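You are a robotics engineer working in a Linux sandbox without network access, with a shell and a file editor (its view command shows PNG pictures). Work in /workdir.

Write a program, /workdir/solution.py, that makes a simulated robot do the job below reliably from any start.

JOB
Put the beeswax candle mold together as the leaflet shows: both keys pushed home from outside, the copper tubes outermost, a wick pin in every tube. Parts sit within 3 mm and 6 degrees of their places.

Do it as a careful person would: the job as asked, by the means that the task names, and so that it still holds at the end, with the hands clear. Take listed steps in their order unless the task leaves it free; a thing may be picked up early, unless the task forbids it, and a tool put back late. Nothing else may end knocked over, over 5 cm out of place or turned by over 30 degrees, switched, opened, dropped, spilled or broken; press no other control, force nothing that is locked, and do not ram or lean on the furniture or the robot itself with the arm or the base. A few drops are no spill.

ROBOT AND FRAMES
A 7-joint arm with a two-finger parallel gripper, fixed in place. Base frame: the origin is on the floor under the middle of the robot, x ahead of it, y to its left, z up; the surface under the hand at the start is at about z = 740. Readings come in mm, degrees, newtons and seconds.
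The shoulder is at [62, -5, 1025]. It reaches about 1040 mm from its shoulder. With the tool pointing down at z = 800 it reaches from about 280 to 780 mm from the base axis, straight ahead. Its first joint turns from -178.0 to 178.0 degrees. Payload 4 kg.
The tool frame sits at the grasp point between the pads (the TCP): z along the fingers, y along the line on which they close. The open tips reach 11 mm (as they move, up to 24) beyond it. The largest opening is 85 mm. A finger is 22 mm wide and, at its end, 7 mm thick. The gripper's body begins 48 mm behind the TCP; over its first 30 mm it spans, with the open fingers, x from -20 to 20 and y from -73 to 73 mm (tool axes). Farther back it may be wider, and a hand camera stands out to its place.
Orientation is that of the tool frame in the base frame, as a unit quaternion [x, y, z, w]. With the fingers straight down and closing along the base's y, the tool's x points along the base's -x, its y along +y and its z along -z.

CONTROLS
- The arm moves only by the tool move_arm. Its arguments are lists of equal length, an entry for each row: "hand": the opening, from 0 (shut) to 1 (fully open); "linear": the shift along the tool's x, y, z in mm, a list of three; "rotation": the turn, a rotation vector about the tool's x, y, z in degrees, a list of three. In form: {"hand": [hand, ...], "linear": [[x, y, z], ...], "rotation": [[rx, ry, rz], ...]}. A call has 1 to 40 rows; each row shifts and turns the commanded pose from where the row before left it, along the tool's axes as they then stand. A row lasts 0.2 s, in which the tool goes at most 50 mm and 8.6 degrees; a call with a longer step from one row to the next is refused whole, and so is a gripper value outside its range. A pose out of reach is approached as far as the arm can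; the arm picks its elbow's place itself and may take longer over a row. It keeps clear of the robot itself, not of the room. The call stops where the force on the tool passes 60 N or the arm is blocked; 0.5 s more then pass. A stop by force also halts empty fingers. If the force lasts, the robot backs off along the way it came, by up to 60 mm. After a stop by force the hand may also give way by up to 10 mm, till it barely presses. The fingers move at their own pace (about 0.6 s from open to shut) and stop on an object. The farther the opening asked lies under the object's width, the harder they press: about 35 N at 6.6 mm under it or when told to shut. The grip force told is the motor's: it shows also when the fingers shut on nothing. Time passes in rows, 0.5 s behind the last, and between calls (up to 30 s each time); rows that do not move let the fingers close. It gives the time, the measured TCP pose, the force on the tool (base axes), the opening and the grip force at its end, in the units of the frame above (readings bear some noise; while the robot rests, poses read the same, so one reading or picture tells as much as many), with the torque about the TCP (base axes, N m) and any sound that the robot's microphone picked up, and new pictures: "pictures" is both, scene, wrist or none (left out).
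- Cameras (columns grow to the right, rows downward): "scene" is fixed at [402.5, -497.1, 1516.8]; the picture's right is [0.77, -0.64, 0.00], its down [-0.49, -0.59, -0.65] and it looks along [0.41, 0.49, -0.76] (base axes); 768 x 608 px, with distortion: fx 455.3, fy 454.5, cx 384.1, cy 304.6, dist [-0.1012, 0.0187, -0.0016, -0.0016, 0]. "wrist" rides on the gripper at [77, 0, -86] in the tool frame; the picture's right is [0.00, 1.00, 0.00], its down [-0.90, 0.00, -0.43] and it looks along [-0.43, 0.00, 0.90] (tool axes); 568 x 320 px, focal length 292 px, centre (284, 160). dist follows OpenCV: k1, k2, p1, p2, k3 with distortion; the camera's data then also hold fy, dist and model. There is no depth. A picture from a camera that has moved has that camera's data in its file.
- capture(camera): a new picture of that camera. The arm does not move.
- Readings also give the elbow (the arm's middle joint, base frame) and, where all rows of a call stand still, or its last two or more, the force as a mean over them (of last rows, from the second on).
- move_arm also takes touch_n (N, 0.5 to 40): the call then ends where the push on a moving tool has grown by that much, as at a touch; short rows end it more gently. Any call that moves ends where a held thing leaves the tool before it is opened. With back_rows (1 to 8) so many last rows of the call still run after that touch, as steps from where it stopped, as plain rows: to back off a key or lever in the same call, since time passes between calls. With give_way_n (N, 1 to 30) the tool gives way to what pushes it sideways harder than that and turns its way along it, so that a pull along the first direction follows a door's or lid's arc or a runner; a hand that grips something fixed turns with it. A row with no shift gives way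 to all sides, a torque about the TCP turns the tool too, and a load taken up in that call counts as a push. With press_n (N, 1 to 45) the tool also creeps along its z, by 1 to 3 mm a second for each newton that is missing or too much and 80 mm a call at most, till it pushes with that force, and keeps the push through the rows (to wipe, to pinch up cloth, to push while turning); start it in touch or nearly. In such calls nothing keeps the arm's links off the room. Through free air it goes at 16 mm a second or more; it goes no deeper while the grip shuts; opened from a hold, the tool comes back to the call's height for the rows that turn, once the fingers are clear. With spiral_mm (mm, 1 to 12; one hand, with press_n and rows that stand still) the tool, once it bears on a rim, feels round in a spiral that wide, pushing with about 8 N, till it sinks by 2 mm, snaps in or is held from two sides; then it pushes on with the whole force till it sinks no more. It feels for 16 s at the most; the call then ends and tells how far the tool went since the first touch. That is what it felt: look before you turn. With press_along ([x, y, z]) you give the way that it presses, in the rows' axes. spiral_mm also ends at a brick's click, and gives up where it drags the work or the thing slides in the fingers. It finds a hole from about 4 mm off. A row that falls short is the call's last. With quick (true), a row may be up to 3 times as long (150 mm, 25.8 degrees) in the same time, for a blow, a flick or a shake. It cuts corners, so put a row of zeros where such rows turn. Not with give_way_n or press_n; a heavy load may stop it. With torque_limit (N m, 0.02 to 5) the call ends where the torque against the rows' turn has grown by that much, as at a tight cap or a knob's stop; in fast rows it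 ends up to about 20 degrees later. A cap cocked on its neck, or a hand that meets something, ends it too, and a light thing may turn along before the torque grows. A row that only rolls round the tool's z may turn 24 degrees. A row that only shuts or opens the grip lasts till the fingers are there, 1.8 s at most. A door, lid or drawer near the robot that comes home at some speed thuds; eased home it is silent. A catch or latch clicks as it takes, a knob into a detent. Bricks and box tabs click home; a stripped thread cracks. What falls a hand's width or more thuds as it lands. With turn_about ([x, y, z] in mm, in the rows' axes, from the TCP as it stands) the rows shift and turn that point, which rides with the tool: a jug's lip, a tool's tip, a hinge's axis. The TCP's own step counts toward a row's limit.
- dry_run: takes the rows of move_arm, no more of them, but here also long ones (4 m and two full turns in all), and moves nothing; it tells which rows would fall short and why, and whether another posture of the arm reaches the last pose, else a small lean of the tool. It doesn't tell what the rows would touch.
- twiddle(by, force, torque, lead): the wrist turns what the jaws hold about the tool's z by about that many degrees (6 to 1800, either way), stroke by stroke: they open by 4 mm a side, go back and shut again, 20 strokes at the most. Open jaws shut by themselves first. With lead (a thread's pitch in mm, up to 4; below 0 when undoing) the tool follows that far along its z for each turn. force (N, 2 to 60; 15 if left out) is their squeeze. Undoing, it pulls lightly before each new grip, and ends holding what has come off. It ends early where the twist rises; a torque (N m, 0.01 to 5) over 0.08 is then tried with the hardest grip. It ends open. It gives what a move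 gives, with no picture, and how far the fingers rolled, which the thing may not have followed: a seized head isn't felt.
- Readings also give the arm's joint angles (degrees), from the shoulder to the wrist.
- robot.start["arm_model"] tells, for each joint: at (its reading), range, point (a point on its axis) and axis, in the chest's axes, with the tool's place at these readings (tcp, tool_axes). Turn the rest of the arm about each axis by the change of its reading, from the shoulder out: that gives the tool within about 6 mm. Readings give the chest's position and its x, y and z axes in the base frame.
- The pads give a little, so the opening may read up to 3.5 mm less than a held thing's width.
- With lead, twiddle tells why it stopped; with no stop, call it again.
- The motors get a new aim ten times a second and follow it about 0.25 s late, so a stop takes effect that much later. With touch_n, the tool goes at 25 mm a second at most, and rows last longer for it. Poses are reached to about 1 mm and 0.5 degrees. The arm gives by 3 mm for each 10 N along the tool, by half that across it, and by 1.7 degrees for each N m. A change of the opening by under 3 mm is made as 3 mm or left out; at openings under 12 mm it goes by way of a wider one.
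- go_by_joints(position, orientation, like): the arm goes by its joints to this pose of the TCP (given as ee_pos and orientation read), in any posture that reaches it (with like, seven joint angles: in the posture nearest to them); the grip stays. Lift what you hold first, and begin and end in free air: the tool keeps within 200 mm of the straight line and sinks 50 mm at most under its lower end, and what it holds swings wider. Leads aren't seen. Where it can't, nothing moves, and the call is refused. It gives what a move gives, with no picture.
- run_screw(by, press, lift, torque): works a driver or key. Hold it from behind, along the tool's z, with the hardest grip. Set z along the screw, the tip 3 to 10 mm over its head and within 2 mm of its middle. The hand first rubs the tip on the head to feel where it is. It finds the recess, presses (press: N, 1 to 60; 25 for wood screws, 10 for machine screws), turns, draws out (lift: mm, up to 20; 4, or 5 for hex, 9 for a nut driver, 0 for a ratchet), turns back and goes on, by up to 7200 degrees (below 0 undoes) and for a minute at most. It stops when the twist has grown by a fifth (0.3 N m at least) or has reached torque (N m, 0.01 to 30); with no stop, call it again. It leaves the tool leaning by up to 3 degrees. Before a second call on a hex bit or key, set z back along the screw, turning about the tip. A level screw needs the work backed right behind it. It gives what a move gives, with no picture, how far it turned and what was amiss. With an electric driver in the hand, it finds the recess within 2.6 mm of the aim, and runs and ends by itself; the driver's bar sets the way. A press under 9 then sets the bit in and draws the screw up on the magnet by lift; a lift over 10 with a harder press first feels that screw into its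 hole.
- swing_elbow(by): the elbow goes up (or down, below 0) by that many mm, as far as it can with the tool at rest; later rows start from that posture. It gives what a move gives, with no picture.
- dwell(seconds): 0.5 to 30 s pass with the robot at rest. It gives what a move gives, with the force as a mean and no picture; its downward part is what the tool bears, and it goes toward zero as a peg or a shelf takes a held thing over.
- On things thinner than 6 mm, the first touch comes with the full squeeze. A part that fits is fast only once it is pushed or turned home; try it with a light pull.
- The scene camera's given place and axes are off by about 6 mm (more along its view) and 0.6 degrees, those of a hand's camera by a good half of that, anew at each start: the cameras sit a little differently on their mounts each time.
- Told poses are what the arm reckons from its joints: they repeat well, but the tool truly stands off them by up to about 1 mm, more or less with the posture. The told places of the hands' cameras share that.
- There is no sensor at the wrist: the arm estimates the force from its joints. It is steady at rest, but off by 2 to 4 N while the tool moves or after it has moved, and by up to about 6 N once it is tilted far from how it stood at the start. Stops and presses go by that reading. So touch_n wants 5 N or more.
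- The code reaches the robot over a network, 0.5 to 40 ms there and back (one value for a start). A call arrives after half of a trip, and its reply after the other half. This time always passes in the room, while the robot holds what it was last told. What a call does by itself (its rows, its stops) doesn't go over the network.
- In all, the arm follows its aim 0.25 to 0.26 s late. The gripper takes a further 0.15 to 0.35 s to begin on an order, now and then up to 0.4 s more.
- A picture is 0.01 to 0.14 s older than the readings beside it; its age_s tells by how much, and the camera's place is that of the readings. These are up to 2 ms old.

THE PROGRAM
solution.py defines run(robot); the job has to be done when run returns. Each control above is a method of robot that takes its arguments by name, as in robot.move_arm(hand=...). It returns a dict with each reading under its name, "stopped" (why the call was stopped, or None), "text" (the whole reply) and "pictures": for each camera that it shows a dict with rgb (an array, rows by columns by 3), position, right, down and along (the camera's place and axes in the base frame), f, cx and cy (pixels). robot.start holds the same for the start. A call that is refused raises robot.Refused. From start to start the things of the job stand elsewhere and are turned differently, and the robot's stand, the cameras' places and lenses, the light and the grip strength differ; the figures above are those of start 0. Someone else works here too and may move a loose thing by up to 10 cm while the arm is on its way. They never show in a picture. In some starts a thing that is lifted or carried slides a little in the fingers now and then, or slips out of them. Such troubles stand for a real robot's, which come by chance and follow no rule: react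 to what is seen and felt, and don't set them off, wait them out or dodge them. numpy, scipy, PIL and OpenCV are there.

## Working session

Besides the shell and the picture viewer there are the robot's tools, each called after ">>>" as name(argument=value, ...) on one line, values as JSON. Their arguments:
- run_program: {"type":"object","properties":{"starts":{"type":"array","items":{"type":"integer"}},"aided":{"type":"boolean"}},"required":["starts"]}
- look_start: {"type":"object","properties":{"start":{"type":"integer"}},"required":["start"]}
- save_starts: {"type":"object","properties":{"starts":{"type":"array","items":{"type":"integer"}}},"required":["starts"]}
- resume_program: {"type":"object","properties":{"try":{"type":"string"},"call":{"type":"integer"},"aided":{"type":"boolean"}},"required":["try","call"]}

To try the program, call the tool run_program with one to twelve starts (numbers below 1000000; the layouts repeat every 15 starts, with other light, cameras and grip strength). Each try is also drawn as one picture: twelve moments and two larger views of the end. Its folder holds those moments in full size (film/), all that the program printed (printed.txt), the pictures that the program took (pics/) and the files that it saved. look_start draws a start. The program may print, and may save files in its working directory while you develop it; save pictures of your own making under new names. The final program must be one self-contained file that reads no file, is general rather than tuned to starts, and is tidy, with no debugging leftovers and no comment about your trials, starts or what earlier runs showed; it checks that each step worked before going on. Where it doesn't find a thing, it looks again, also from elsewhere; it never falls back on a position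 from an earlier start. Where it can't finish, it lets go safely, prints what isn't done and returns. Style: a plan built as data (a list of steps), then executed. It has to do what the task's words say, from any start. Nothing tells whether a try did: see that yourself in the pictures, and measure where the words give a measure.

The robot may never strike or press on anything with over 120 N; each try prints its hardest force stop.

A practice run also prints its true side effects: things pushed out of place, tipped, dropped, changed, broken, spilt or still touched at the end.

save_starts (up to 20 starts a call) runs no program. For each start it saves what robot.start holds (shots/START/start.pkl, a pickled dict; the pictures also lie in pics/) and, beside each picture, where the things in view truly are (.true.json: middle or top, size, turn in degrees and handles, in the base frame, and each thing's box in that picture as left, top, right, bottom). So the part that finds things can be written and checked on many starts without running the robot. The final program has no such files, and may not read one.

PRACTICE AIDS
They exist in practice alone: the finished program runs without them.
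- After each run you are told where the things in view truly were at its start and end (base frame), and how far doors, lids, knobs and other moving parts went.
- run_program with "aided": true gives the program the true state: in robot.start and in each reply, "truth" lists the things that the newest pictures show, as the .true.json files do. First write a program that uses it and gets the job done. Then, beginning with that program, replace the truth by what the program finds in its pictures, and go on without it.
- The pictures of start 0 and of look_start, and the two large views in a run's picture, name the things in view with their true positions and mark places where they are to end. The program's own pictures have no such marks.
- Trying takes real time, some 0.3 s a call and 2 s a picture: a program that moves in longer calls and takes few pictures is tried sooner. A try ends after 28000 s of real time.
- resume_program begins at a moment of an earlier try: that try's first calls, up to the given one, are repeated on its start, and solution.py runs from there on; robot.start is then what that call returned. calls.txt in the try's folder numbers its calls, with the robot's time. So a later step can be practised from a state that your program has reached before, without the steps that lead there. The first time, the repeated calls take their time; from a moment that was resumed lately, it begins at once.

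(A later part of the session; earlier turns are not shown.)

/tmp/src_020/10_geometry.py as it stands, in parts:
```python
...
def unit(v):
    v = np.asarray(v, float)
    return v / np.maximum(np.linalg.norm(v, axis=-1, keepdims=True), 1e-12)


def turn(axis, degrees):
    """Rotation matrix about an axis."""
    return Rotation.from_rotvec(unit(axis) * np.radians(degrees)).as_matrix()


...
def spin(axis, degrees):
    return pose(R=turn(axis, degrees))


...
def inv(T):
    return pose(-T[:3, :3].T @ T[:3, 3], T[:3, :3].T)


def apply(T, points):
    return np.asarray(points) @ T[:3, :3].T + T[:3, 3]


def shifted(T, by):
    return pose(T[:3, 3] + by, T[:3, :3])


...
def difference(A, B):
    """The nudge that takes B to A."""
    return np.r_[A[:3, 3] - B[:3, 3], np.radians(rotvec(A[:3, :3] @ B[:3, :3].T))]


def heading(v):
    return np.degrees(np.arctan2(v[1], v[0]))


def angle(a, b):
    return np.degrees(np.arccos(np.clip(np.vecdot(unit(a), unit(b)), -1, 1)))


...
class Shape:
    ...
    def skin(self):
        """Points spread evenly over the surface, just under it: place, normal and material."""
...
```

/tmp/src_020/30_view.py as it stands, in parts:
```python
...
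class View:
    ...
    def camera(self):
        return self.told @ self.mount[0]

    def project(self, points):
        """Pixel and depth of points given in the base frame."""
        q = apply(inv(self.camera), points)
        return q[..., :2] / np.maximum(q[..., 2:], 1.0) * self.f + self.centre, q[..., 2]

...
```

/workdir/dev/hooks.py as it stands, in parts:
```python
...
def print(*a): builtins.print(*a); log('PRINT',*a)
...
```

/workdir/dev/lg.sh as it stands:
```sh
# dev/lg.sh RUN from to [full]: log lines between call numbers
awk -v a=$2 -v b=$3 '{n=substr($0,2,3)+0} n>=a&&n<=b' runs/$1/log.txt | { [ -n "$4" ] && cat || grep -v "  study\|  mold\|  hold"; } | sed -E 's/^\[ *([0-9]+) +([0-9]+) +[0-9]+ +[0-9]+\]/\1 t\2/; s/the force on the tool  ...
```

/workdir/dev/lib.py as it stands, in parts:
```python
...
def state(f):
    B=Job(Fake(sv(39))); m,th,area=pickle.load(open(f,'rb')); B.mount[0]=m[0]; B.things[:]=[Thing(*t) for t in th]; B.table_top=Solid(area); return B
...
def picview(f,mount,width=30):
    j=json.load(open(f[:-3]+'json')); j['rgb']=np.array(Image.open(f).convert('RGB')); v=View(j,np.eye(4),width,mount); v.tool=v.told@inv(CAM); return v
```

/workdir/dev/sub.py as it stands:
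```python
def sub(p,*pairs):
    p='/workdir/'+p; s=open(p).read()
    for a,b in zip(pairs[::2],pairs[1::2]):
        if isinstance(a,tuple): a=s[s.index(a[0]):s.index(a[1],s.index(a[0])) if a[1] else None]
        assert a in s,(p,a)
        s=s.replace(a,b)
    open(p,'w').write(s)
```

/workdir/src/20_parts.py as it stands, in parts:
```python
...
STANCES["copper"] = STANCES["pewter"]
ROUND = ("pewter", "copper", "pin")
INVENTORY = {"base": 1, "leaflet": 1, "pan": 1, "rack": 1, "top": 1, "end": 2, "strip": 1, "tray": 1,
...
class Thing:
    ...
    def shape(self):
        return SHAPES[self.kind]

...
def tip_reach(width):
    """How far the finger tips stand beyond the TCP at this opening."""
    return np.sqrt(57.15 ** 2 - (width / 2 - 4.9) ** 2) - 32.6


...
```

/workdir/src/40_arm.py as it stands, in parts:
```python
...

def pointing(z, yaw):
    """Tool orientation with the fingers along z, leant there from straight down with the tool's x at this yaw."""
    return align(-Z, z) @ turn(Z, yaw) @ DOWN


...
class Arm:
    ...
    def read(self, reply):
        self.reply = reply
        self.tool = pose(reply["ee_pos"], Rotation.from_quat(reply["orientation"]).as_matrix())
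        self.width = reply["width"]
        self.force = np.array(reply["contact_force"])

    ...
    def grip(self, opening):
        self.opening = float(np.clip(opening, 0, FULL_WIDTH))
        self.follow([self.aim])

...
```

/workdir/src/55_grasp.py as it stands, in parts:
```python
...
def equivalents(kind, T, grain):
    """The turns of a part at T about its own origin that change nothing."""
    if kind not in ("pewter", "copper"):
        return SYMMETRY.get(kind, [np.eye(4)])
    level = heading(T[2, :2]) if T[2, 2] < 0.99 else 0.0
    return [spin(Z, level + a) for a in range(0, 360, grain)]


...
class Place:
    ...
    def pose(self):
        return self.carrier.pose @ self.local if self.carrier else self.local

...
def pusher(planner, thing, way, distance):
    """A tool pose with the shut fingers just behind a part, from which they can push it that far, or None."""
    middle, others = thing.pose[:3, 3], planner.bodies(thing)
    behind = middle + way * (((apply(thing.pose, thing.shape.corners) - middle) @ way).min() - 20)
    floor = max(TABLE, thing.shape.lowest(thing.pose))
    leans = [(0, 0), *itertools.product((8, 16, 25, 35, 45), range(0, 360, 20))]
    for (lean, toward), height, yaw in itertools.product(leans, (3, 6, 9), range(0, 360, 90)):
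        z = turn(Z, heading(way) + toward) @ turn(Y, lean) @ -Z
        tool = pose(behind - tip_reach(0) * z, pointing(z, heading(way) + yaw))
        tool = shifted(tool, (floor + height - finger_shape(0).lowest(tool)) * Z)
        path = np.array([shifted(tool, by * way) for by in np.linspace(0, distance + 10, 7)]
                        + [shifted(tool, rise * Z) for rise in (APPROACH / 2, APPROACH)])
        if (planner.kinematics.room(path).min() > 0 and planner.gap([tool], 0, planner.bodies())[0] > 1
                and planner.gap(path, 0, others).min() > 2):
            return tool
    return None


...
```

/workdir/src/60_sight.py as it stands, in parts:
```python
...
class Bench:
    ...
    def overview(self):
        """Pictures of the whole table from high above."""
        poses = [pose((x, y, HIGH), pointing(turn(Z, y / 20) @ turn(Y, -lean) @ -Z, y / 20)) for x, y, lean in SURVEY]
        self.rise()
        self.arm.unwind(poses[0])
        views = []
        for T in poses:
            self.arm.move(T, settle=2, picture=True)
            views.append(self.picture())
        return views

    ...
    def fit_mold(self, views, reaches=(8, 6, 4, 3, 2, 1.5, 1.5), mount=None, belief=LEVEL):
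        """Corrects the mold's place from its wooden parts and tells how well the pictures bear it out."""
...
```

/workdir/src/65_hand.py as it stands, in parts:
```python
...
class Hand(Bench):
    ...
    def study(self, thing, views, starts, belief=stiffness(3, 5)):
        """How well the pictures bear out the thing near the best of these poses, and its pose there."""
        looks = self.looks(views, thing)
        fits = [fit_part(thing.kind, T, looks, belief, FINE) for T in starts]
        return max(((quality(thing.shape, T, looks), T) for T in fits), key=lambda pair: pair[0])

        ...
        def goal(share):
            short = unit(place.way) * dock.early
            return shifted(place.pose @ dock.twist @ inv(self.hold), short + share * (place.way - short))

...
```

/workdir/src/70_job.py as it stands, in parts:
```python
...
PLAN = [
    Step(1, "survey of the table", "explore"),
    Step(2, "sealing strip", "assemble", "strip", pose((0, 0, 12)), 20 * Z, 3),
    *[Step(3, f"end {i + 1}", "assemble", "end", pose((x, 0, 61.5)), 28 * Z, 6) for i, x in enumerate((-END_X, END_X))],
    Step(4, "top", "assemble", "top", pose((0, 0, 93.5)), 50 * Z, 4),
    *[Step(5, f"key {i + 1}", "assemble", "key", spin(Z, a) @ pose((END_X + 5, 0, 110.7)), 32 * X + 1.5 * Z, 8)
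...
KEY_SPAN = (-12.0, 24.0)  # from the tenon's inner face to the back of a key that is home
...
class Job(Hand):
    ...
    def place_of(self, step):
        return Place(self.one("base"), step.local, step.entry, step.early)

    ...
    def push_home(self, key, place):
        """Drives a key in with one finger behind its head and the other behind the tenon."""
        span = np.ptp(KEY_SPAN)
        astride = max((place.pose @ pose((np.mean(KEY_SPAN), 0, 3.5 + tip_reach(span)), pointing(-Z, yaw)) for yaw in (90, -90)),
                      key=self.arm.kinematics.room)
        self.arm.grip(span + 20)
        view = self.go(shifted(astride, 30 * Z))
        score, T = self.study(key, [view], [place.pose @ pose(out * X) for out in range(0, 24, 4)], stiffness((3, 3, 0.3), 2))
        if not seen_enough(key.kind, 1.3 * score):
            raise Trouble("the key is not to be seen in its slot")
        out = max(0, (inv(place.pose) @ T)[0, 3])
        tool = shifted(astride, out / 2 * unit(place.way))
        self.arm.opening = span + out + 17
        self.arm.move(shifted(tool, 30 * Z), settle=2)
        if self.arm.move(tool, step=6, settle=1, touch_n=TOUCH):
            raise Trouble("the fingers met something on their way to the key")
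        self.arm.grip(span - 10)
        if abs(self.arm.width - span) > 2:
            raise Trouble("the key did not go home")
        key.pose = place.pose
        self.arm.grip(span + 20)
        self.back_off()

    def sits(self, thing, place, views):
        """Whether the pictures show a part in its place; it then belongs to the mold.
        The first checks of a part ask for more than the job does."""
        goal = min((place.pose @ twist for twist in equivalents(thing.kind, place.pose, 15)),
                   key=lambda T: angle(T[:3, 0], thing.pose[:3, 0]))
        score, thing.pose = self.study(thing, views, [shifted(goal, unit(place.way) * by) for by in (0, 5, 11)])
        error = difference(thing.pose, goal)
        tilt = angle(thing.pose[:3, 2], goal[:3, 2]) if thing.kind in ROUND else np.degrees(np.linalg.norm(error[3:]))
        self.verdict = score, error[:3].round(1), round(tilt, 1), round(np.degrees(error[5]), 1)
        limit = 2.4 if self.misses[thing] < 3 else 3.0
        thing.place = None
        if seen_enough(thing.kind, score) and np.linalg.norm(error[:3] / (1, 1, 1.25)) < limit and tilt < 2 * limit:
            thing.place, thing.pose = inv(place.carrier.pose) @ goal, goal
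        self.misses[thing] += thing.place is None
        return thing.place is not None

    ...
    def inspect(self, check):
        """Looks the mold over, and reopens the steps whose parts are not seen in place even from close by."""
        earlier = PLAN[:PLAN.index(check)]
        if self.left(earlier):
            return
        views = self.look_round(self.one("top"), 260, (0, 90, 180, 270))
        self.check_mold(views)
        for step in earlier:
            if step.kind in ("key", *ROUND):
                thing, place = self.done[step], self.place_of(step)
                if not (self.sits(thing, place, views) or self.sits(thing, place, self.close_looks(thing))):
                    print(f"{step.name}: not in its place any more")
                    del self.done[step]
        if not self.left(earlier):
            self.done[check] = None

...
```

View /workdir/v/a.png

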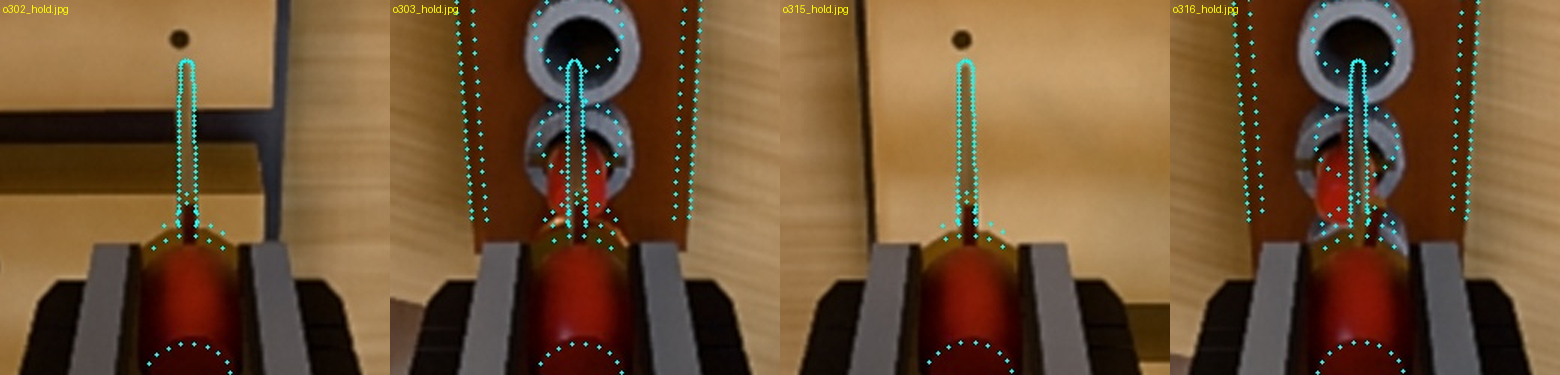

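```bash
cd /workdir; cat > dev/t20.py <<'E'
exec(open('/workdir/dev/lib.py').read())
for run in sys.argv[1:]:
    B=state(sorted(glob.glob(f'runs/{run}/s*_wickpin6.pkl'))[0]); pins=sorted([t for t in B.things if t.kind=='pin' and t.place is not None],key=lambda t:t.place[0,3])
    V=[picview(f,B.mount,35) for f in sorted(glob.glob(f'runs/{run}/pics/*_wrist.png'))[-110:]]
    allp=list(pins)
    for k,p in enumerate(pins):
        c=apply(p.pose,p.shape.skin[0][:40]).mean(0)
        vs=[v for v in V if abs(np.linalg.norm(v.camera[:3,3]-c)-190)<6 and np.linalg.norm(v.project(c[None])[0][0]-(284,119))<8][-2:]
        if not vs: print('none'); continue
        keep=list(B.things); B.things[:]=[t for t in keep if t not in allp[k+1:]]
        B.fit_mold(vs)
        q=[B.study(p,vs,[p.pose@spin(Z,a)])[0] for a in range(-42,45,6)]
        B.things[:]=keep
        print(run[4:],k+1,len(vs),' '.join(f'{int(100*x):2d}' for x in q),'best',range(-42,45,6)[np.argmax(q)],flush=True)
E
python dev/t20.py 021_start91 021_start78 021_start86 > /tmp/a.txt & python dev/t20.py 021_start87 021_start89; wait; cat /tmp/a.txt
```

```text
start87 1 2 49 49 47 47 51 53 55 58 56 50 51 49 45 46 48 best 0
start87 2 2 42 42 44 43 42 42 46 54 52 44 47 46 44 43 43 best 0
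start87 3 2 49 52 51 50 52 55 54 60 54 53 50 48 49 49 49 best 0
start87 4 2 47 44 48 47 52 50 52 54 50 52 49 50 47 46 48 best 0
start87 5 2 46 47 48 47 49 53 49 56 51 52 48 50 48 48 48 best 0
start89 1 2 54 54 55 55 56 58 59 63 59 56 55 54 53 54 54 best 0
start89 2 2 54 55 54 54 55 60 57 63 58 57 57 55 52 56 54 best 0
start89 3 2 52 52 55 52 57 59 54 62 58 55 55 55 50 52 55 best 0
start89 4 2 52 51 52 54 54 59 59 61 60 57 56 54 53 51 53 best 0
start89 5 2 54 54 54 54 53 58 56 61 57 56 56 54 51 53 53 best 0
start91 1 2 47 46 48 49 50 51 53 55 52 49 51 48 48 47 48 best 0
start91 2 2 51 51 51 53 54 56 54 61 53 55 54 50 51 51 52 best 0
start91 3 2 33 32 34 35 34 35 36 42 35 39 39 34 30 31 31 best 0
start91 4 2 50 50 52 56 54 64 54 58 53 51 52 50 48 49 50 best -12
start91 5 2 44 43 45 47 48 51 51 55 50 51 48 47 45 43 42 best 0
start78 1 2 49 49 48 50 51 54 57 59 56 51 51 50 52 50 49 best 0
start78 2 2 49 49 49 51 55 57 59 62 55 57 51 50 47 46 50 best 0
start78 3 2 51 52 49 51 53 54 55 63 52 58 54 51 50 52 51 best 0
start78 4 2 47 47 47 49 54 54 58 62 54 55 51 49 48 47 49 best 0
start78 5 2 51 53 51 53 56 53 59 61 52 56 51 50 50 49 49 best 0
start86 1 2 47 47 49 48 51 51 53 57 52 52 51 46 46 46 48 best 0
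start86 2 2 45 45 45 44 50 52 50 61 52 53 50 46 45 48 46 best 0
start86 3 2 45 46 48 46 50 52 52 62 52 51 50 47 47 46 43 best 0
start86 4 2 47 46 48 49 50 51 54 61 51 52 50 48 48 45 45 best 0
start86 5 2 42 45 46 42 48 49 49 61 48 48 50 46 44 44 43 best 0
```

```bash
cd /workdir; python - <<'E'
exec(open('dev/sub.py').read())
sub('src/70_job.py',('''        span = np.ptp(KEY_SPAN)''','''        self.arm.grip(span + 20)'''),'''        span, room = np.ptp(KEY_SPAN), self.arm.kinematics.room
        for lean in (0, 2, 4, 6):
            tips, z = apply(place.pose, (np.mean(KEY_SPAN), 0, 3.5 + 0.3 * lean)), leaning(heading(place.pose[:3, 3]), lean)
            astride = max((pose(tips - tip_reach(span) * z, pointing(z, heading(place.way) + yaw)) for yaw in (90, -90)), key=room)
            if room(shifted(astride, 30 * Z)) > 0:
                break
''',
('''        score, thing.pose = self.study(thing, views, [shifted(goal''','''        thing.place = None'''),'''        strict = self.misses[thing] < 3
        starts = [shifted(goal, unit(place.way) * by) for by in (0, 5, 11)]
        if strict and thing.kind == "pin":
            starts += [goal @ spin(Z, sign * a) for a in range(8, 45, 4) for sign in (-1, 1)]
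        score, thing.pose = self.study(thing, views, starts)
        error, limit = difference(thing.pose, goal), 2.4 if strict else 3.0
        tilt = angle(thing.pose[:3, 2], goal[:3, 2]) if thing.kind in TUBES else np.degrees(np.linalg.norm(error[3:]))
        self.verdict = score, error[:3].round(1), round(tilt, 1), round(np.degrees(error[5]), 1)
''','''if step.kind in ("key", *ROUND):''','''if step.kind in ("key", "pin"):''',
'''"""Looks the mold over, and reopens the steps whose parts are not seen in place even from close by."""''',
'''"""Looks the mold over, and reopens the steps whose keys or pins are not seen in place even from close by.
        A pin in its place vouches for the tube under it."""''')
sub('src/20_parts.py','ROUND = ("pewter", "copper", "pin")','TUBES = ("pewter", "copper")\nROUND = (*TUBES, "pin")')
sub('src/55_grasp.py','if kind not in ("pewter", "copper"):','if kind not in TUBES:','z = turn(Z, heading(way) + toward) @ turn(Y, lean) @ -Z','z = leaning(heading(way) + toward, lean)')
sub('src/60_sight.py','pointing(turn(Z, y / 20) @ turn(Y, -lean) @ -Z, y / 20)','pointing(leaning(y / 20, lean), y / 20)')
sub('src/40_arm.py','''def pointing(''','''def leaning(toward, degrees):
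    """The direction that leans from straight down by so many degrees toward a heading."""
    return turn(Z, toward) @ turn(Y, -degrees) @ -Z


def pointing(''')
E
cat > /tmp/t.py <<'E'
exec(open('/workdir/dev/lib.py').read())
B=state('runs/021_start91/s117_key2.pkl'); place=B.place_of([s for s in PLAN if s.name=='key 2'][0])
span, room = np.ptp(KEY_SPAN), B.arm.kinematics.room
for lean in (0, 2, 4, 6):
    tips, z = apply(place.pose, (np.mean(KEY_SPAN), 0, 3.5 + 0.3 * lean)), leaning(heading(place.pose[:3, 3]), lean)
    astride = max((pose(tips - tip_reach(span) * z, pointing(z, heading(place.way) + yaw)) for yaw in (90, -90)), key=room)
    print(lean,room(shifted(astride, 30 * Z)),z,(inv(place.pose)@astride)[:3].round(2).tolist())
E
python /tmp/t.py; sh dev/build.sh dev/hooks.py
```

```text
0 -11.32208477326651 [ 0.  0. -1.] [[0.0, 1.0, 0.0, 6.0], [1.0, 0.0, 0.0, 0.0], [0.0, 0.0, -1.0, 26.53]]
2 -0.29061856920895934 [ 0.03  0.01 -1.  ] [[-0.0, 1.0, 0.03, 5.2], [1.0, -0.0, 0.0, -0.03], [0.0, 0.03, -1.0, 27.11]]
4 10.824541468822531 [ 0.07  0.02 -1.  ] [[-0.0, 1.0, 0.07, 4.39], [1.0, -0.0, 0.0, -0.05], [0.0, 0.07, -1.0, 27.67]]
6 22.014309774029357 [ 0.1   0.03 -0.99] [[-0.0, 0.99, 0.1, 3.59], [1.0, -0.0, 0.0, -0.08], [0.0, 0.1, -0.99, 28.2]]
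```

>>> run_program(starts=[90,92,94,95,100])

```text
start 90: the program ran to its end; ended at 939 s after 328 calls; force stops 0; side effects: none; picture: runs/022_start90/film.png
truly, at the start (base frame, mm): mold base middle [589.0, 135.0, 752.0], turned -40.0 degrees; sealing strip middle [625.0, 427.0, 758.0], turned 0.0 degrees; mold end middle [580.0, 363.0, 816.0], turned -90.0 degrees; locking key middle [599.0, 303.0, 750.0], turned -122.0 degrees; mold end middle [680.0, 363.0, 816.0], turned -90.0 degrees; locking key middle [496.0, 417.0, 758.0], turned -77.0 degrees; mold top middle [571.0, 545.0, 759.0], turned -164.0 degrees; copper tube middle [506.0, -198.0, 802.0], turned -87.0 degrees; wick pin middle [648.0, -121.0, 803.0], turned -87.0 degrees; pewter tube middle [472.0, -28.0, 751.0], turned 114.0 degrees; wick pin middle [652.0, -191.0, 803.0], turned -87.0 degrees; pewter tube middle [510.0, -268.0, 802.0], turned -87.0 degrees; wick pin middle [656.0, -261.0, 803.0], turned -87.0 degrees; pewter tube middle [571.0, -194.0, 802.0], turned -87.0 degrees; wick pin middle [712.0, -117.0, 803.0], turned -87.0 degrees; pewter tube middle [575.0, -264.0, 802.0], turned -87.0 degrees
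truly, at the end (base frame, mm): mold base middle [589.0, 135.0, 752.0], turned -40.0 degrees; sealing strip middle [589.0, 135.0, 764.0], turned -40.0 degrees; mold end middle [498.0, 211.0, 814.0], turned -40.0 degrees; locking key middle [683.0, 56.0, 863.0], turned -40.0 degrees; mold end middle [679.0, 60.0, 814.0], turned -40.0 degrees; locking key middle [495.0, 215.0, 863.0], turned 140.0 degrees; mold top middle [589.0, 136.0, 846.0], turned 140.0 degrees; copper tube middle [528.0, 187.0, 813.0], turned -65.0 degrees; wick pin middle [527.0, 187.0, 834.0], turned -131.0 degrees; pewter tube middle [627.0, 105.0, 813.0], turned 73.0 degrees; wick pin middle [552.0, 166.0, 834.0], turned -130.0 degrees; pewter tube middle [552.0, 166.0, 813.0], turned -69.0 degrees; wick pin middle [577.0, 147.0, 834.0], turned -129.0 degrees; pewter tube middle [577.0, 146.0, 813.0], turned -82.0 degrees; wick pin middle [601.0, 125.0, 834.0], turned -130.0 degrees; pewter tube middle [601.0, 125.0, 813.0], turned -74.0 degrees
sealing strip: no clear way for the hand
The mold is assembled.

start 92: the program ran to its end; ended at 1124 s after 360 calls; force stops 0; side effects: none; picture: runs/022_start92/film.png
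truly, at the start (base frame, mm): mold base middle [614.0, 192.0, 752.0], turned -76.0 degrees; sealing strip middle [575.0, 477.0, 758.0], turned 0.0 degrees; mold end middle [530.0, 413.0, 816.0], turned -90.0 degrees; locking key middle [442.0, 335.0, 750.0], turned -126.0 degrees; mold end middle [630.0, 413.0, 816.0], turned -90.0 degrees; locking key middle [456.0, 407.0, 758.0], turned 175.0 degrees; mold top middle [500.0, 595.0, 759.0], turned 21.0 degrees; copper tube middle [429.0, -131.0, 802.0], turned -90.0 degrees; wick pin middle [576.0, -63.0, 803.0], turned -90.0 degrees; pewter tube middle [382.0, -159.0, 751.0], turned -177.0 degrees; wick pin middle [575.0, -133.0, 803.0], turned -90.0 degrees; pewter tube middle [429.0, -201.0, 802.0], turned -90.0 degrees; wick pin middle [575.0, -203.0, 803.0], turned -90.0 degrees; pewter tube middle [494.0, -132.0, 802.0], turned -90.0 degrees; wick pin middle [641.0, -64.0, 803.0], turned -90.0 degrees; pewter tube middle [731.0, -197.0, 751.0], turned 75.0 degrees
truly, at the end (base frame, mm): mold base middle [615.0, 193.0, 752.0], turned -76.0 degrees; sealing strip middle [615.0, 193.0, 764.0], turned 104.0 degrees; mold end middle [587.0, 307.0, 814.0], turned -77.0 degrees; locking key middle [585.0, 312.0, 863.0], turned 104.0 degrees; mold end middle [643.0, 79.0, 814.0], turned -76.0 degrees; locking key middle [645.0, 74.0, 863.0], turned -76.0 degrees; mold top middle [615.0, 193.0, 846.0], turned 104.0 degrees; copper tube middle [596.0, 270.0, 813.0], turned 2.0 degrees; wick pin middle [597.0, 271.0, 834.0], turned 15.0 degrees; pewter tube middle [626.0, 147.0, 813.0], turned 140.0 degrees; wick pin middle [604.0, 240.0, 834.0], turned 14.0 degrees; pewter tube middle [604.0, 240.0, 813.0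], turned 15.0 degrees; wick pin middle [613.0, 209.0, 834.0], turned 13.0 degrees; pewter tube middle [612.0, 208.0, 813.0], turned 4.0 degrees; wick pin middle [619.0, 178.0, 834.0], turned 13.0 degrees; pewter tube middle [619.0, 177.0, 813.0], turned 121.0 degrees
The mold is assembled.

start 94: the program ran to its end; ended at 5073 s after 1108 calls; force stops 0; side effects: none; picture: runs/022_start94/film.png
truly, at the start (base frame, mm): mold base middle [486.0, 223.0, 752.0], turned 151.0 degrees; sealing strip middle [525.0, 527.0, 758.0], turned 0.0 degrees; mold end middle [480.0, 463.0, 816.0], turned -90.0 degrees; locking key middle [353.0, 517.0, 758.0], turned -10.0 degrees; mold end middle [580.0, 463.0, 816.0], turned -90.0 degrees; locking key middle [374.0, 427.0, 758.0], turned -28.0 degrees; mold top middle [447.0, 655.0, 759.0], turned 18.0 degrees; copper tube middle [378.0, -77.0, 802.0], turned -88.0 degrees; wick pin middle [522.0, -4.0, 803.0], turned -88.0 degrees; pewter tube middle [512.0, -226.0, 751.0], turned -85.0 degrees; wick pin middle [524.0, -74.0, 803.0], turned -88.0 degrees; pewter tube middle [381.0, -147.0, 802.0], turned -88.0 degrees; wick pin middle [526.0, -144.0, 803.0], turned -88.0 degrees; pewter tube middle [443.0, -75.0, 802.0], turned -88.0 degrees; wick pin middle [587.0, -2.0, 803.0], turned -88.0 degrees; pewter tube middle [446.0, -145.0, 802.0], turned -88.0 degrees
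truly, at the end (base frame, mm): mold base middle [486.0, 223.0, 752.0], turned 151.0 degrees; sealing strip middle [734.0, -89.0, 750.0], turned 37.0 degrees; mold end middle [480.0, 463.0, 816.0], turned -90.0 degrees; locking key middle [353.0, 517.0, 758.0], turned -10.0 degrees; mold end middle [580.0, 463.0, 816.0], turned -90.0 degrees; locking key middle [374.0, 427.0, 758.0], turned -28.0 degrees; mold top middle [447.0, 655.0, 759.0], turned 18.0 degrees; copper tube middle [378.0, -77.0, 802.0], turned -88.0 degrees; wick pin middle [522.0, -4.0, 803.0], turned -88.0 degrees; pewter tube middle [512.0, -226.0, 751.0], turned -85.0 degrees; wick pin middle [524.0, -74.0, 803.0], turned -88.0 degrees; pewter tube middle [381.0, -147.0, 802.0], turned -88.0 degrees; wick pin middle [526.0, -144.0, 803.0], turned -88.0 degrees; pewter tube middle [443.0, -75.0, 802.0], turned -88.0 degrees; wick pin middle [587.0, -2.0, 803.0], turned -88.0 degrees; pewter tube middle [446.0, -145.0, 802.0], turned -88.0 degrees
sealing strip: the strip is not where it was
sealing strip: the mold was not where it had been
sealing strip: the arm stopped on its way: fell short
sealing strip: the arm stopped on its way: fell short
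sealing strip: the strip has moved
sealing strip: the strip has moved
sealing strip: the strip is not where it was
sealing strip: the strip is not where it was
sealing strip: the strip is not where it was
sealing strip: the strip is not where it was
sealing strip: the strip has moved
sealing strip: the strip has moved
sealing strip: the strip has moved
sealing strip: the strip is not where it was
sealing strip: the strip is not where it was
sealing strip: the strip is not where it was
sealing strip: the strip is not where it was
sealing strip: the strip is not where it was
sealing strip: the strip is not where it was
sealing strip: the strip is not where it was
sealing strip: the strip is not where it was
sealing strip: the strip is not where it was
sealing strip: the strip is not where it was
sealing strip: the strip is not where it was
sealing strip: the strip is not where it was
sealing strip: the strip is not where it was
sealing strip: the strip is not where it was
sealing strip: the strip is not where it was
sealing strip: the strip is not where it was
sealing strip: the strip is not where it was
sealing strip: the strip is not where it was
sealing strip: the strip is not where it was
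sealing strip: the strip is not where it was
sealing strip: the strip is not where it was
sealing strip: the strip is not where it was
sealing strip: the strip is not where it was
sealing strip: the strip is not where it was
sealing strip: the strip is not where it was
sealing strip: the strip is not where it was
Not done: sealing strip, end 1, end 2, top, key 1, key 2, check of the keys, tube 1, tube 2, tube 3, tube 4, tube 5, tube 6, wick pin 1, wick pin 2, wick pin 3, wick pin 4, wick pin 5, wick pin 6, last check

start 95: the program ran to its end; ended at 1066 s after 350 calls; force stops 0; side effects: none; picture: runs/022_start95/film.png
truly, at the start (base frame, mm): mold base middle [465.0, 263.0, 752.0], turned 101.0 degrees; sealing strip middle [525.0, 527.0, 758.0], turned 0.0 degrees; mold end middle [480.0, 463.0, 816.0], turned -90.0 degrees; locking key middle [359.0, 478.0, 758.0], turned -39.0 degrees; mold end middle [580.0, 463.0, 816.0], turned -90.0 degrees; locking key middle [343.0, 385.0, 750.0], turned -54.0 degrees; mold top middle [485.0, 602.0, 764.0], turned 0.0 degrees; copper tube middle [380.0, -95.0, 802.0], turned -90.0 degrees; wick pin middle [526.0, -26.0, 803.0], turned -90.0 degrees; pewter tube middle [457.0, 60.0, 751.0], turned 50.0 degrees; wick pin middle [526.0, -96.0, 803.0], turned -90.0 degrees; pewter tube middle [680.0, -130.0, 751.0], turned -23.0 degrees; wick pin middle [526.0, -166.0, 803.0], turned -90.0 degrees; pewter tube middle [445.0, -95.0, 802.0], turned -90.0 degrees; wick pin middle [591.0, -26.0, 803.0], turned -90.0 degrees; pewter tube middle [357.0, -218.0, 751.0], turned 57.0 degrees
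truly, at the end (base frame, mm): mold base middle [465.0, 263.0, 752.0], turned 101.0 degrees; sealing strip middle [465.0, 263.0, 764.0], turned 101.0 degrees; mold end middle [488.0, 147.0, 814.0], turned -79.0 degrees; locking key middle [442.0, 385.0, 863.0], turned 101.0 degrees; mold end middle [443.0, 379.0, 814.0], turned 101.0 degrees; locking key middle [490.0, 140.0, 863.0], turned -79.0 degrees; mold top middle [465.0, 263.0, 846.0], turned 101.0 degrees; copper tube middle [481.0, 184.0, 813.0], turned -7.0 degrees; wick pin middle [482.0, 184.0, 834.0], turned 12.0 degrees; pewter tube middle [463.0, 278.0, 813.0], turned 90.0 degrees; wick pin middle [476.0, 215.0, 834.0], turned 10.0 degrees; pewter tube middle [469.0, 247.0, 813.0], turned 46.0 degrees; wick pin middle [469.0, 246.0, 834.0], turned 10.0 degrees; pewter tube middle [475.0, 215.0, 813.0], turned -4.0 degrees; wick pin middle [462.0, 278.0, 834.0], turned 11.0 degrees; pewter tube middle [457.0, 311.0, 813.0], turned -86.0 degrees
tube 5: the pewter slipped out of the fingers
The mold is assembled.

start 100: the program ran to its end; ended at 1190 s after 398 calls; force stops 0; side effects: none; picture: runs/022_start100/film.png
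truly, at the start (base frame, mm): mold base middle [560.0, -3.0, 752.0], turned 132.0 degrees; sealing strip middle [575.0, 327.0, 758.0], turned 0.0 degrees; mold end middle [530.0, 263.0, 816.0], turned -90.0 degrees; locking key middle [390.0, 310.0, 758.0], turned -46.0 degrees; mold end middle [630.0, 263.0, 816.0], turned -90.0 degrees; locking key middle [559.0, 187.0, 750.0], turned -110.0 degrees; mold top middle [548.0, 419.0, 764.0], turned 178.0 degrees; copper tube middle [431.0, -285.0, 802.0], turned -89.0 degrees; wick pin middle [577.0, -215.0, 803.0], turned -89.0 degrees; pewter tube middle [429.0, -429.0, 751.0], turned 47.0 degrees; wick pin middle [577.0, -285.0, 803.0], turned -89.0 degrees; pewter tube middle [432.0, -355.0, 802.0], turned -89.0 degrees; wick pin middle [578.0, -355.0, 803.0], turned -89.0 degrees; pewter tube middle [699.0, -342.0, 751.0], turned 1.0 degrees; wick pin middle [641.0, -214.0, 803.0], turned -89.0 degrees; pewter tube middle [497.0, -355.0, 802.0], turned -89.0 degrees
truly, at the end (base frame, mm): mold base middle [560.0, -3.0, 752.0], turned 132.0 degrees; sealing strip middle [560.0, -3.0, 764.0], turned -48.0 degrees; mold end middle [481.0, 85.0, 814.0], turned -48.0 degrees; locking key middle [478.0, 90.0, 863.0], turned 131.0 degrees; mold end middle [638.0, -91.0, 814.0], turned -48.0 degrees; locking key middle [642.0, -95.0, 863.0], turned -48.0 degrees; mold top middle [560.0, -3.0, 846.0], turned 132.0 degrees; copper tube middle [507.0, 57.0, 813.0], turned -69.0 degrees; wick pin middle [508.0, 57.0, 834.0], turned -139.0 degrees; pewter tube middle [570.0, -16.0, 813.0], turned 151.0 degrees; wick pin middle [528.0, 33.0, 834.0], turned -138.0 degrees; pewter tube middle [527.0, 33.0, 813.0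], turned -57.0 degrees; wick pin middle [570.0, -17.0, 834.0], turned -139.0 degrees; pewter tube middle [591.0, -39.0, 813.0], turned 116.0 degrees; wick pin middle [549.0, 8.0, 834.0], turned -137.0 degrees; pewter tube middle [549.0, 9.0, 813.0], turned -66.0 degrees
tube 5: the pewter slipped out of the fingers
tube 5: the pewter slipped out of the fingers
The mold is assembled.
```

```bash
cd /workdir; sh dev/lg.sh 022_start94 0 140 full | grep -v "grip err" | cut -c1-170 | head -70
```

```text
14 t40   mold 0.23 [2.1 5.1 1. ] [ 0.1 -0.  -0.3]
22 t94 survey [ -2.9   1.2 -10.9] [-0.6  0.7  0.8] {}
22 t94 ===== sealing strip
25 t137   study strip 0.17 [-0.4  0.   1.3] [-3.7  1.2 -0.1]
25 t137   study strip 0.35 [-8.6  0.9 -6.4] [  -2.7 -125.4  128.2]
28 t150   study tray 0.53 [ 2.6 -0.3  0.9] [ 0.1 -0.1 -0.1]
28 t150   study strip 0.56 [ 0.3  0.3 -4.6] [ 1.1  0.4 -0.1]
28 t150   study strip 0.57 [ 0.3  0.3 -4.6] [ -3.3   7.2 179.8]
30 t168   study strip 0.17 [ 2.   1.6 -2.3] [ 7.2 -0.1 -0.1]
30 t168   study strip 0.17 [ 2.8  1.9 -2.3] [ 8.4  0.1 -0. ]
30 t168 PRINT sealing strip: the strip is not where it was
47 t221   mold 0.24 [ 2.8 -2.6  0. ] [0. 0. 1.]
55 t280 survey [ -4.2  -0.4 -11.4] [-0.5  0.5 -0.1] {}
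58 t322   study strip 0.5 [-1.5 -0.3  1.9] [ 2.   1.1 -0. ]
58 t322   study strip 0.51 [-1.6 -0.4  2.2] [ 2.2  1.2 -0. ]
58 t322 locate strip [524.  525.1 763.7] up [  1.  -0. 100.] moved 5.0 q 0.51
58 t322 pick strip cost 5.0 at (-64, 0, 4) w30 tilt 29 open 50 room 28 to base [436.9 665.4 764. ]
61 t332   study strip 0.83 [-0.4  2.4  0.1] [-0.4  0.  -0.2]
64 t338   hold [64, 67, 67, 58, 60] [ 0.4 -0.3  0. ] [ 0.   0.3 -0. ] w 28.8
64 t338 put cost 1.7 tilt 30 open 50 early 3 room 29 on base
65 t343   mold 0.19 [ 0.4 -0.6  0. ] [0.  0.  0.5]
69 t352   mold 0.03 [ 0.3 -1.2  0. ] [0.  0.  0.4]
72 t366   mold 0.05 [ 2.5 -1.3  0. ] [0.  0.  0.3]
72 t366 PRINT sealing strip: the mold was not where it had been
73 t368 SET ASIDE
73 t368 put cost 1.8 tilt 30 open 50 early 0 room 14 on None
74 t374   hold [26, 34, 31, 24, 28] [-2.8 -0.4  4.1] [ 0.1 -4.1 -0.1] w 28.8
76 t378   hold [42, 39, 39, 31, 33] [ 0. -0.  0.] [ 0. -0. -0.] w 28.8
77 t380    reply stopped in row 4: TOUCH |  F [ 2.2  1.  -1.6] w 28.8
77 t380   insert short 6.9 F [ 2.2  1.  -1.6] [ 4.  -0.  -5.6] [0.1 0.3 0. ]
78 t381   hold [41, 33, 34, 22, 30] [-0.8 -0.   0.7] [ 0.  -0.8 -0. ] w 28.8
79 t383    reply stopped in row 5: TOUCH |  F [0.2 1.7 0.7] w 28.8
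79 t383   insert short 6.9 F [0.2 1.7 0.7] [ 3.4 -0.1 -6. ] [ 0.  -0.2  0. ]
80 t384   hold [42, 42, 42, 34, 31] [-0.3 -0.1  0.2] [ 0.  -0.1 -0. ] w 28.8
81 t386    reply stopped in row 5: TOUCH |  F [-1.6  3.6  1.9] w 28.8
81 t386   insert short 6.4 F [-1.6  3.6  1.9] [ 4.2  0.3 -4.9] [-0.1  0.  -0. ]
82 t387   hold [47, 47, 37, 38, 47] [-0.2 -0.1  0.2] [ 0.  -0.1 -0. ] w 28.8
83 t389    reply stopped in row 5: TOUCH |  F [0.4 2.7 0.4] w 28.8
83 t389   insert short 6.3 F [0.4 2.7 0.4] [ 2.6  0.6 -5.9] [-0.2  0.3 -0.2]
84 t390   hold [46, 46, 46, 31, 35] [-0.3  0.   0.2] [ 0.  -0.2 -0. ] w 28.8
85 t392    reply stopped in row 5: TOUCH |  F [ 1.9  4.2 -0.3] w 28.8
85 t392   insert short 6.3 F [ 1.9  4.2 -0.3] [ 3.3  1.1 -5.3] [-0.1 -0.  -0.1]
86 t393   hold [41, 39, 39, 29, 28] [-0.  0.  0.] [ 0.  -0.1 -0. ] w 28.8
87 t395    reply stopped in row 5: TOUCH |  F [3.1 2.  0.4] w 28.8
87 t395   insert short 6.0 F [3.1 2.  0.4] [ 3.7 -1.4 -4.7] [0.1 0.5 0. ]
89 t399    reply None | OOR: row 10 (row 10: joint 6 at its end (1 is at the shoulder); short by 5.0 mm and 0.0 degrees) F [ 0.9  1.3 -3.6] w 28.8
89 t399 PRINT sealing strip: the arm stopped on its way: fell short
90 t400    reply None | OOR: row 1 (row 1: joint 6 at its end (1 is at the shoulder); short by 5.0 mm and 0.0 degrees) F [-0.6  3.3 -3.9] w 28.8
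90 t400 SET ASIDE
90 t400 put cost 2.2 tilt 35 open 50 early 0 room 13 on None
91 t403   hold [43, 44, 36, 40, 34] [-1.5 -0.1  1.4] [ 0.  -1.7 -0. ] w 28.8
92 t405   hold [44, 45, 34, 45, 36] [ 0.3 -0.1  0.3] [ 0.  -0.1 -0. ] w 28.8
93 t406    reply stopped in row 5: TOUCH |  F [ 1.   1.6 -0.6] w 28.8
93 t406   insert short 6.3 F [ 1.   1.6 -0.6] [ 4.  -0.  -4.9] [-0.3  0.3  0.1]
94 t408   hold [37, 37, 27, 37, 27] [-0.4 -0.   0.2] [ 0.  -0.3 -0. ] w 28.8
95 t409    reply stopped in row 5: TOUCH |  F [1.2 3.4 0.6] w 28.8
95 t409   insert short 6.0 F [1.2 3.4 0.6] [ 3.8 -0.1 -4.6] [-0.2  0.   0. ]
96 t411   hold [45, 45, 45, 36, 35] [-0.2 -0.  -0.3] [ 0.  -0.1 -0. ] w 28.8
97 t412    reply stopped in row 5: TOUCH |  F [-0.2  2.9  1. ] w 28.8
97 t412   insert short 6.3 F [-0.2  2.9  1. ] [ 4.9  0.3 -4.2] [-0.1 -0.1  0. ]
98 t414   hold [45, 45, 45, 35, 35] [-0.2 -0.   0.1] [ 0.  -0.1 -0. ] w 28.8
99 t415    reply stopped in row 5: TOUCH |  F [1.6 1.5 0.1] w 28.8
99 t415   insert short 6.1 F [1.6 1.5 0.1] [ 3.  -0.3 -5.4] [-0.2  0.2  0. ]
100 t417   hold [49, 49, 49, 37, 39] [ 0.  -0.1  0.2] [ 0.  -0.3 -0. ] w 28.8
101 t418    reply stopped in row 5: TOUCH |  F [ 2.2  5.3 -2.1] w 28.8
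101 t418   insert short 6.2 F [ 2.2  5.3 -2.1] [ 3.7  1.7 -5. ] [0.  0.3 0.2]
102 t420   hold [48, 47, 47, 35, 37] [-0.3 -0.   0.3] [ 0.  -0.3 -0. ] w 28.8
103 t421    reply stopped in row 4: TOUCH |  F [ 2.2  3.7 -0.1] w 28.8
103 t421   insert short 6.0 F [ 2.2  3.7 -0.1] [ 3.6 -0.7 -4.8] [0.  0.3 0.1]
105 t425    reply None | OOR: row 10 (row 10: joint 6 at its end (1 is at the shoulder); short by 19.0 mm and 0.0 degrees) F [-0.6  3.6 -3.7] w 28.8
```

```bash
cd /workdir; ls src dev runs | head -150; cat src/60_sight.py
```

```text
dev:
all4.sh
build.sh
cal.pkl
cal0.pkl
climb_old.py
colrows.pkl
e1.py
e2.py
e3.py
e4.py
e5.py
found15.pkl
found16.pkl
found19.pkl
found20.pkl
found21.pkl
found22.pkl
found23.pkl
found24.pkl
found25.pkl
found26.pkl
found27.pkl
found28.pkl
found29.pkl
found30.pkl
found32.pkl
found33.pkl
found36.pkl
found37.pkl
found39.pkl
found43.pkl
found44.pkl
head.py
hooks.py
lg.sh
lib.py
ls_true.py
m1.py
m2.py
m3.py
m4.py
m5.py
m6.py
mc.py
meas.py
mont.py
p1.py
p2.py
p3.py
p4.py
pics.py
pinpics.pkl
plans.sh
poses.py
post.py
stats.py
stress.py
stress.txt
sub.py
sv.py
t1.py
t10.py
t11.py
t12.py
t13.py
t14.py
t15.py
t16.py
t17.py
t18.py
t19.py
t2.py
t20.py
t3.py
t4.py
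t5.py
t6.py
t7.py
t8.py
t9.py
x1.py
xlib.py

runs:
002_start9
003_start0
004_start0
005_start0
006_start0
007_start15
007_start16
007_start17
007_start18
007_start19
007_start20
007_start21
007_start22
007_start23
007_start24
007_start25
007_start26
008_start27
008_start28
008_start29
009_start30
009_start32
010_start33
010_start36
010_start37
010_start39
010_start43
010_start44
011_start39
012_start39
013_start39
014_start39
015_start39
016_start47
016_start59
017_start51
017_start52
017_start54
017_start58
018_start60
018_start61
018_start62
018_start63
018_start64
018_start65
018_start68
018_start70
018_start71
018_start72
018_start74
019_start65
020_start75
020_start76
020_start77
020_start79
020_start85
021_start78
021_start86
021_start87
021_start89
021_start91
022_start100
022_start90
022_start92
022_start94


# ---------------------------------------------------------------- looking

HIGH = 1080.0
SURVEY = [(480, 540, 21), (490, 290, 18), (505, 40, 15), (495, -230, 17),
          (600, -330, 40), (610, -60, 38), (600, 200, 39), (570, 450, 40)]  # x, y and outward lean of the tool


def over(support, thing):
    """Whether a thing is above the footprint of a flat support."""
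    return support is not None and support.shape.distance(apply(inv(support.pose), thing.pose[:3, 3]) * (1, 1, 0) + Z) < 0


class Bench:
    """The robot at its table: what it knows of the things there, and how it moves and looks among them."""

    def __init__(self, robot):
        self.arm = Arm(robot)
        self.things, self.mount = [], [np.eye(4)]
        self.planner = Planner(self.arm.kinematics, self.things, TABLE)
        self.bodies = self.planner.bodies
        self.held = self.hold = self.view = self.table_top = None

    def one(self, kind):
        return next((thing for thing in self.things if thing.kind == kind), None)

    def homes(self, kind):
        """The places that the rack or the tray has for parts of a kind."""
        carrier, poses, height = HOMES.get(kind, (None, [], 0))
        return [Place(self.one(carrier), local, height * Z, height / 4) for local in poses if self.one(carrier)]

    def haunts(self, kind):
        """Poses at which parts of a kind are likely to be."""
        return [home.pose for home in self.homes(kind)]

    @property
    def load(self):
        return self.held and (self.held.shape, self.hold)

    def picture(self):
        reply = self.arm.reply
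        if "wrist" not in (reply.get("pictures") or {}):
            self.arm.follow([], settle=1, picture=True)
        self.view = View(self.arm.reply["pictures"]["wrist"], self.arm.tool, self.arm.width, self.mount)
        return self.view

    def go(self, T):
        """Takes the hand to a pose by a clear way and returns the picture from there."""
        for _ in range(2):
            self.straighten()
            way_points = self.planner.route(self.arm.aim, T, self.arm.width, self.bodies(self.held), self.load)
            stop = self.arm.move(*way_points, step=30 if self.held else 40, settle=2, picture=True)
            if not stop:
                return self.picture()
            if not self.arm.wound:
                break
        raise Trouble(f"the arm stopped on its way: {stop}")

    def rise(self):
        """Lifts the hand high above everything on the table."""
        self.arm.move(self.planner.within_reach(shifted(self.arm.aim, max(0, HIGH - self.arm.aim[2, 3]) * Z)))

    def straighten(self):
        """Brings the arm back into its usual posture."""
        if not self.arm.wound:
            self.arm.raise_elbow()
        if self.arm.wound:
            self.rise()
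            self.arm.unwind(pose((*500 * unit(self.arm.aim[:2, 3]), HIGH), pointing(-Z, heading(self.arm.aim[:3, 3]))))

    def look(self, points, distance, without=(), like=None, seen_from=(), side=None):
        return self.go(self.planner.viewpoint(
            points, distance, self.arm.aim if like is None else like, self.view, self.bodies(self.held),
            self.bodies(self.held, *without), self.load, [view.camera[:3, 3] for view in seen_from], side))

    def look_round(self, thing, distance, sides):
        """Pictures of a level thing and the ground round it, from the sides at these angles to its x axis."""
        points = apply(thing.pose, thing.shape.skin[0][:60] * (1.3, 1.3, 1))
        return [self.look(points, distance, self.things, side=thing.pose[:3, :3] @ turn(Z, a) @ turn(Y, 30) @ Z)
                for a in sides]

    def overview(self):
        """Pictures of the whole table from high above."""
        poses = [pose((x, y, HIGH), pointing(leaning(y / 20, lean), y / 20)) for x, y, lean in SURVEY]
        self.rise()
        self.arm.unwind(poses[0])
        views = []
        for T in poses:
            self.arm.move(T, settle=2, picture=True)
            views.append(self.picture())
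        return views

    def looks(self, views, *without):
        """The views with their covers, for a study of the things that are left out of these."""
        bodies, load = self.bodies(self.held, *without), None if self.held in without else self.load
        return [(view, view.cover(bodies, load)) for view in views]

    def find(self, kind, views, area, floors, count, without=(), hints=(), anywhere=False):
        """Searches the pictures for things of a kind: anywhere, or only where no other part shows."""
        others = [thing for thing in self.things if thing is not self.held and thing not in without]
        scenery = [thing.body for thing in others if thing.kind in SCENERY]
        parts = [thing.body for thing in others if kind in STANCES and thing.kind not in CARRIERS and not anywhere]
        looks = [(view, cover * view.clear_of(scenery, 8) * view.clear_of(parts, 2))
                 for view, cover in self.looks(views, *without)]
        return search(kind, looks, [thing.body for thing in others], area, floors, count, hints)

    def take_stock(self, kinds, views):
        """Lists the things of these kinds afresh, except for the mold and what lies within it."""
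        known = list(self.things)
        self.things[:] = self.mold + [thing for thing in known if thing not in self.mold and not thing.astray
                                      and over(self.one("base"), thing)]
        for kind in kinds:
            missing = INVENTORY[kind] - sum(thing.kind == kind for thing in self.things)
            hints = [thing.pose for thing in known if thing.kind == kind] + self.haunts(kind)
            if missing > 0:
                found = self.find(kind, views, self.table_top, [TABLE + 4 * (kind in STANCES)], missing, hints=hints)
                self.things += [Thing(kind, T) for _, T in found]

    def survey(self):
        """Looks the whole table over."""
        views = self.overview()
        self.table_top = table_top([(view, view.cover([])) for view in views], TABLE)
        self.take_stock(("base", "leaflet"), views)
        if not self.one("base"):
            raise Trouble("the base is not to be seen")
        self.planner.table = TABLE + TALLEST
        try:
            views += self.look_round(self.one("base"), 300, (0, 90, 180, 270))
            self.fit_mold(views, 2 * (12, 10, 8, 8, 6, 6, 4, 4, 3, 3, 2, 2, 1.5, 1.5), self.mount)
            self.take_stock(LARGE, views)
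            for thing in filter(None, map(self.one, CARRIERS)):
                views += self.look_round(thing, 350, (0, 90, 180, 270))
        finally:
            self.planner.table = TABLE
        self.take_stock(INVENTORY, views)

    @property
    def mold(self):
        return [thing for thing in self.things if thing.kind == "base" or thing.place is not None]

    def move_mold(self, T):
        for thing in self.mold:
            thing.pose = flat(*T[:2, 3], TABLE + 12, heading(T[:3, 0])) @ (np.eye(4) if thing.place is None else thing.place)

    def fit_mold(self, views, reaches=(8, 6, 4, 3, 2, 1.5, 1.5), mount=None, belief=LEVEL):
        """Corrects the mold's place from its wooden parts and tells how well the pictures bear it out."""
        base = self.one("base")
        self.move_mold(base.pose)
        frame = [thing for thing in self.mold if thing.kind in ("base", "end", "top")]
        members = [(thing.shape, inv(base.pose) @ thing.pose, self.looks(views, thing)) for thing in frame]
        T = fit(base.pose, members, belief, reaches, mount)
        self.move_mold(T)
        return max(quality(*thing.body, self.looks(views, thing)) for thing in self.mold if thing in frame or thing.kind == "pewter")
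```

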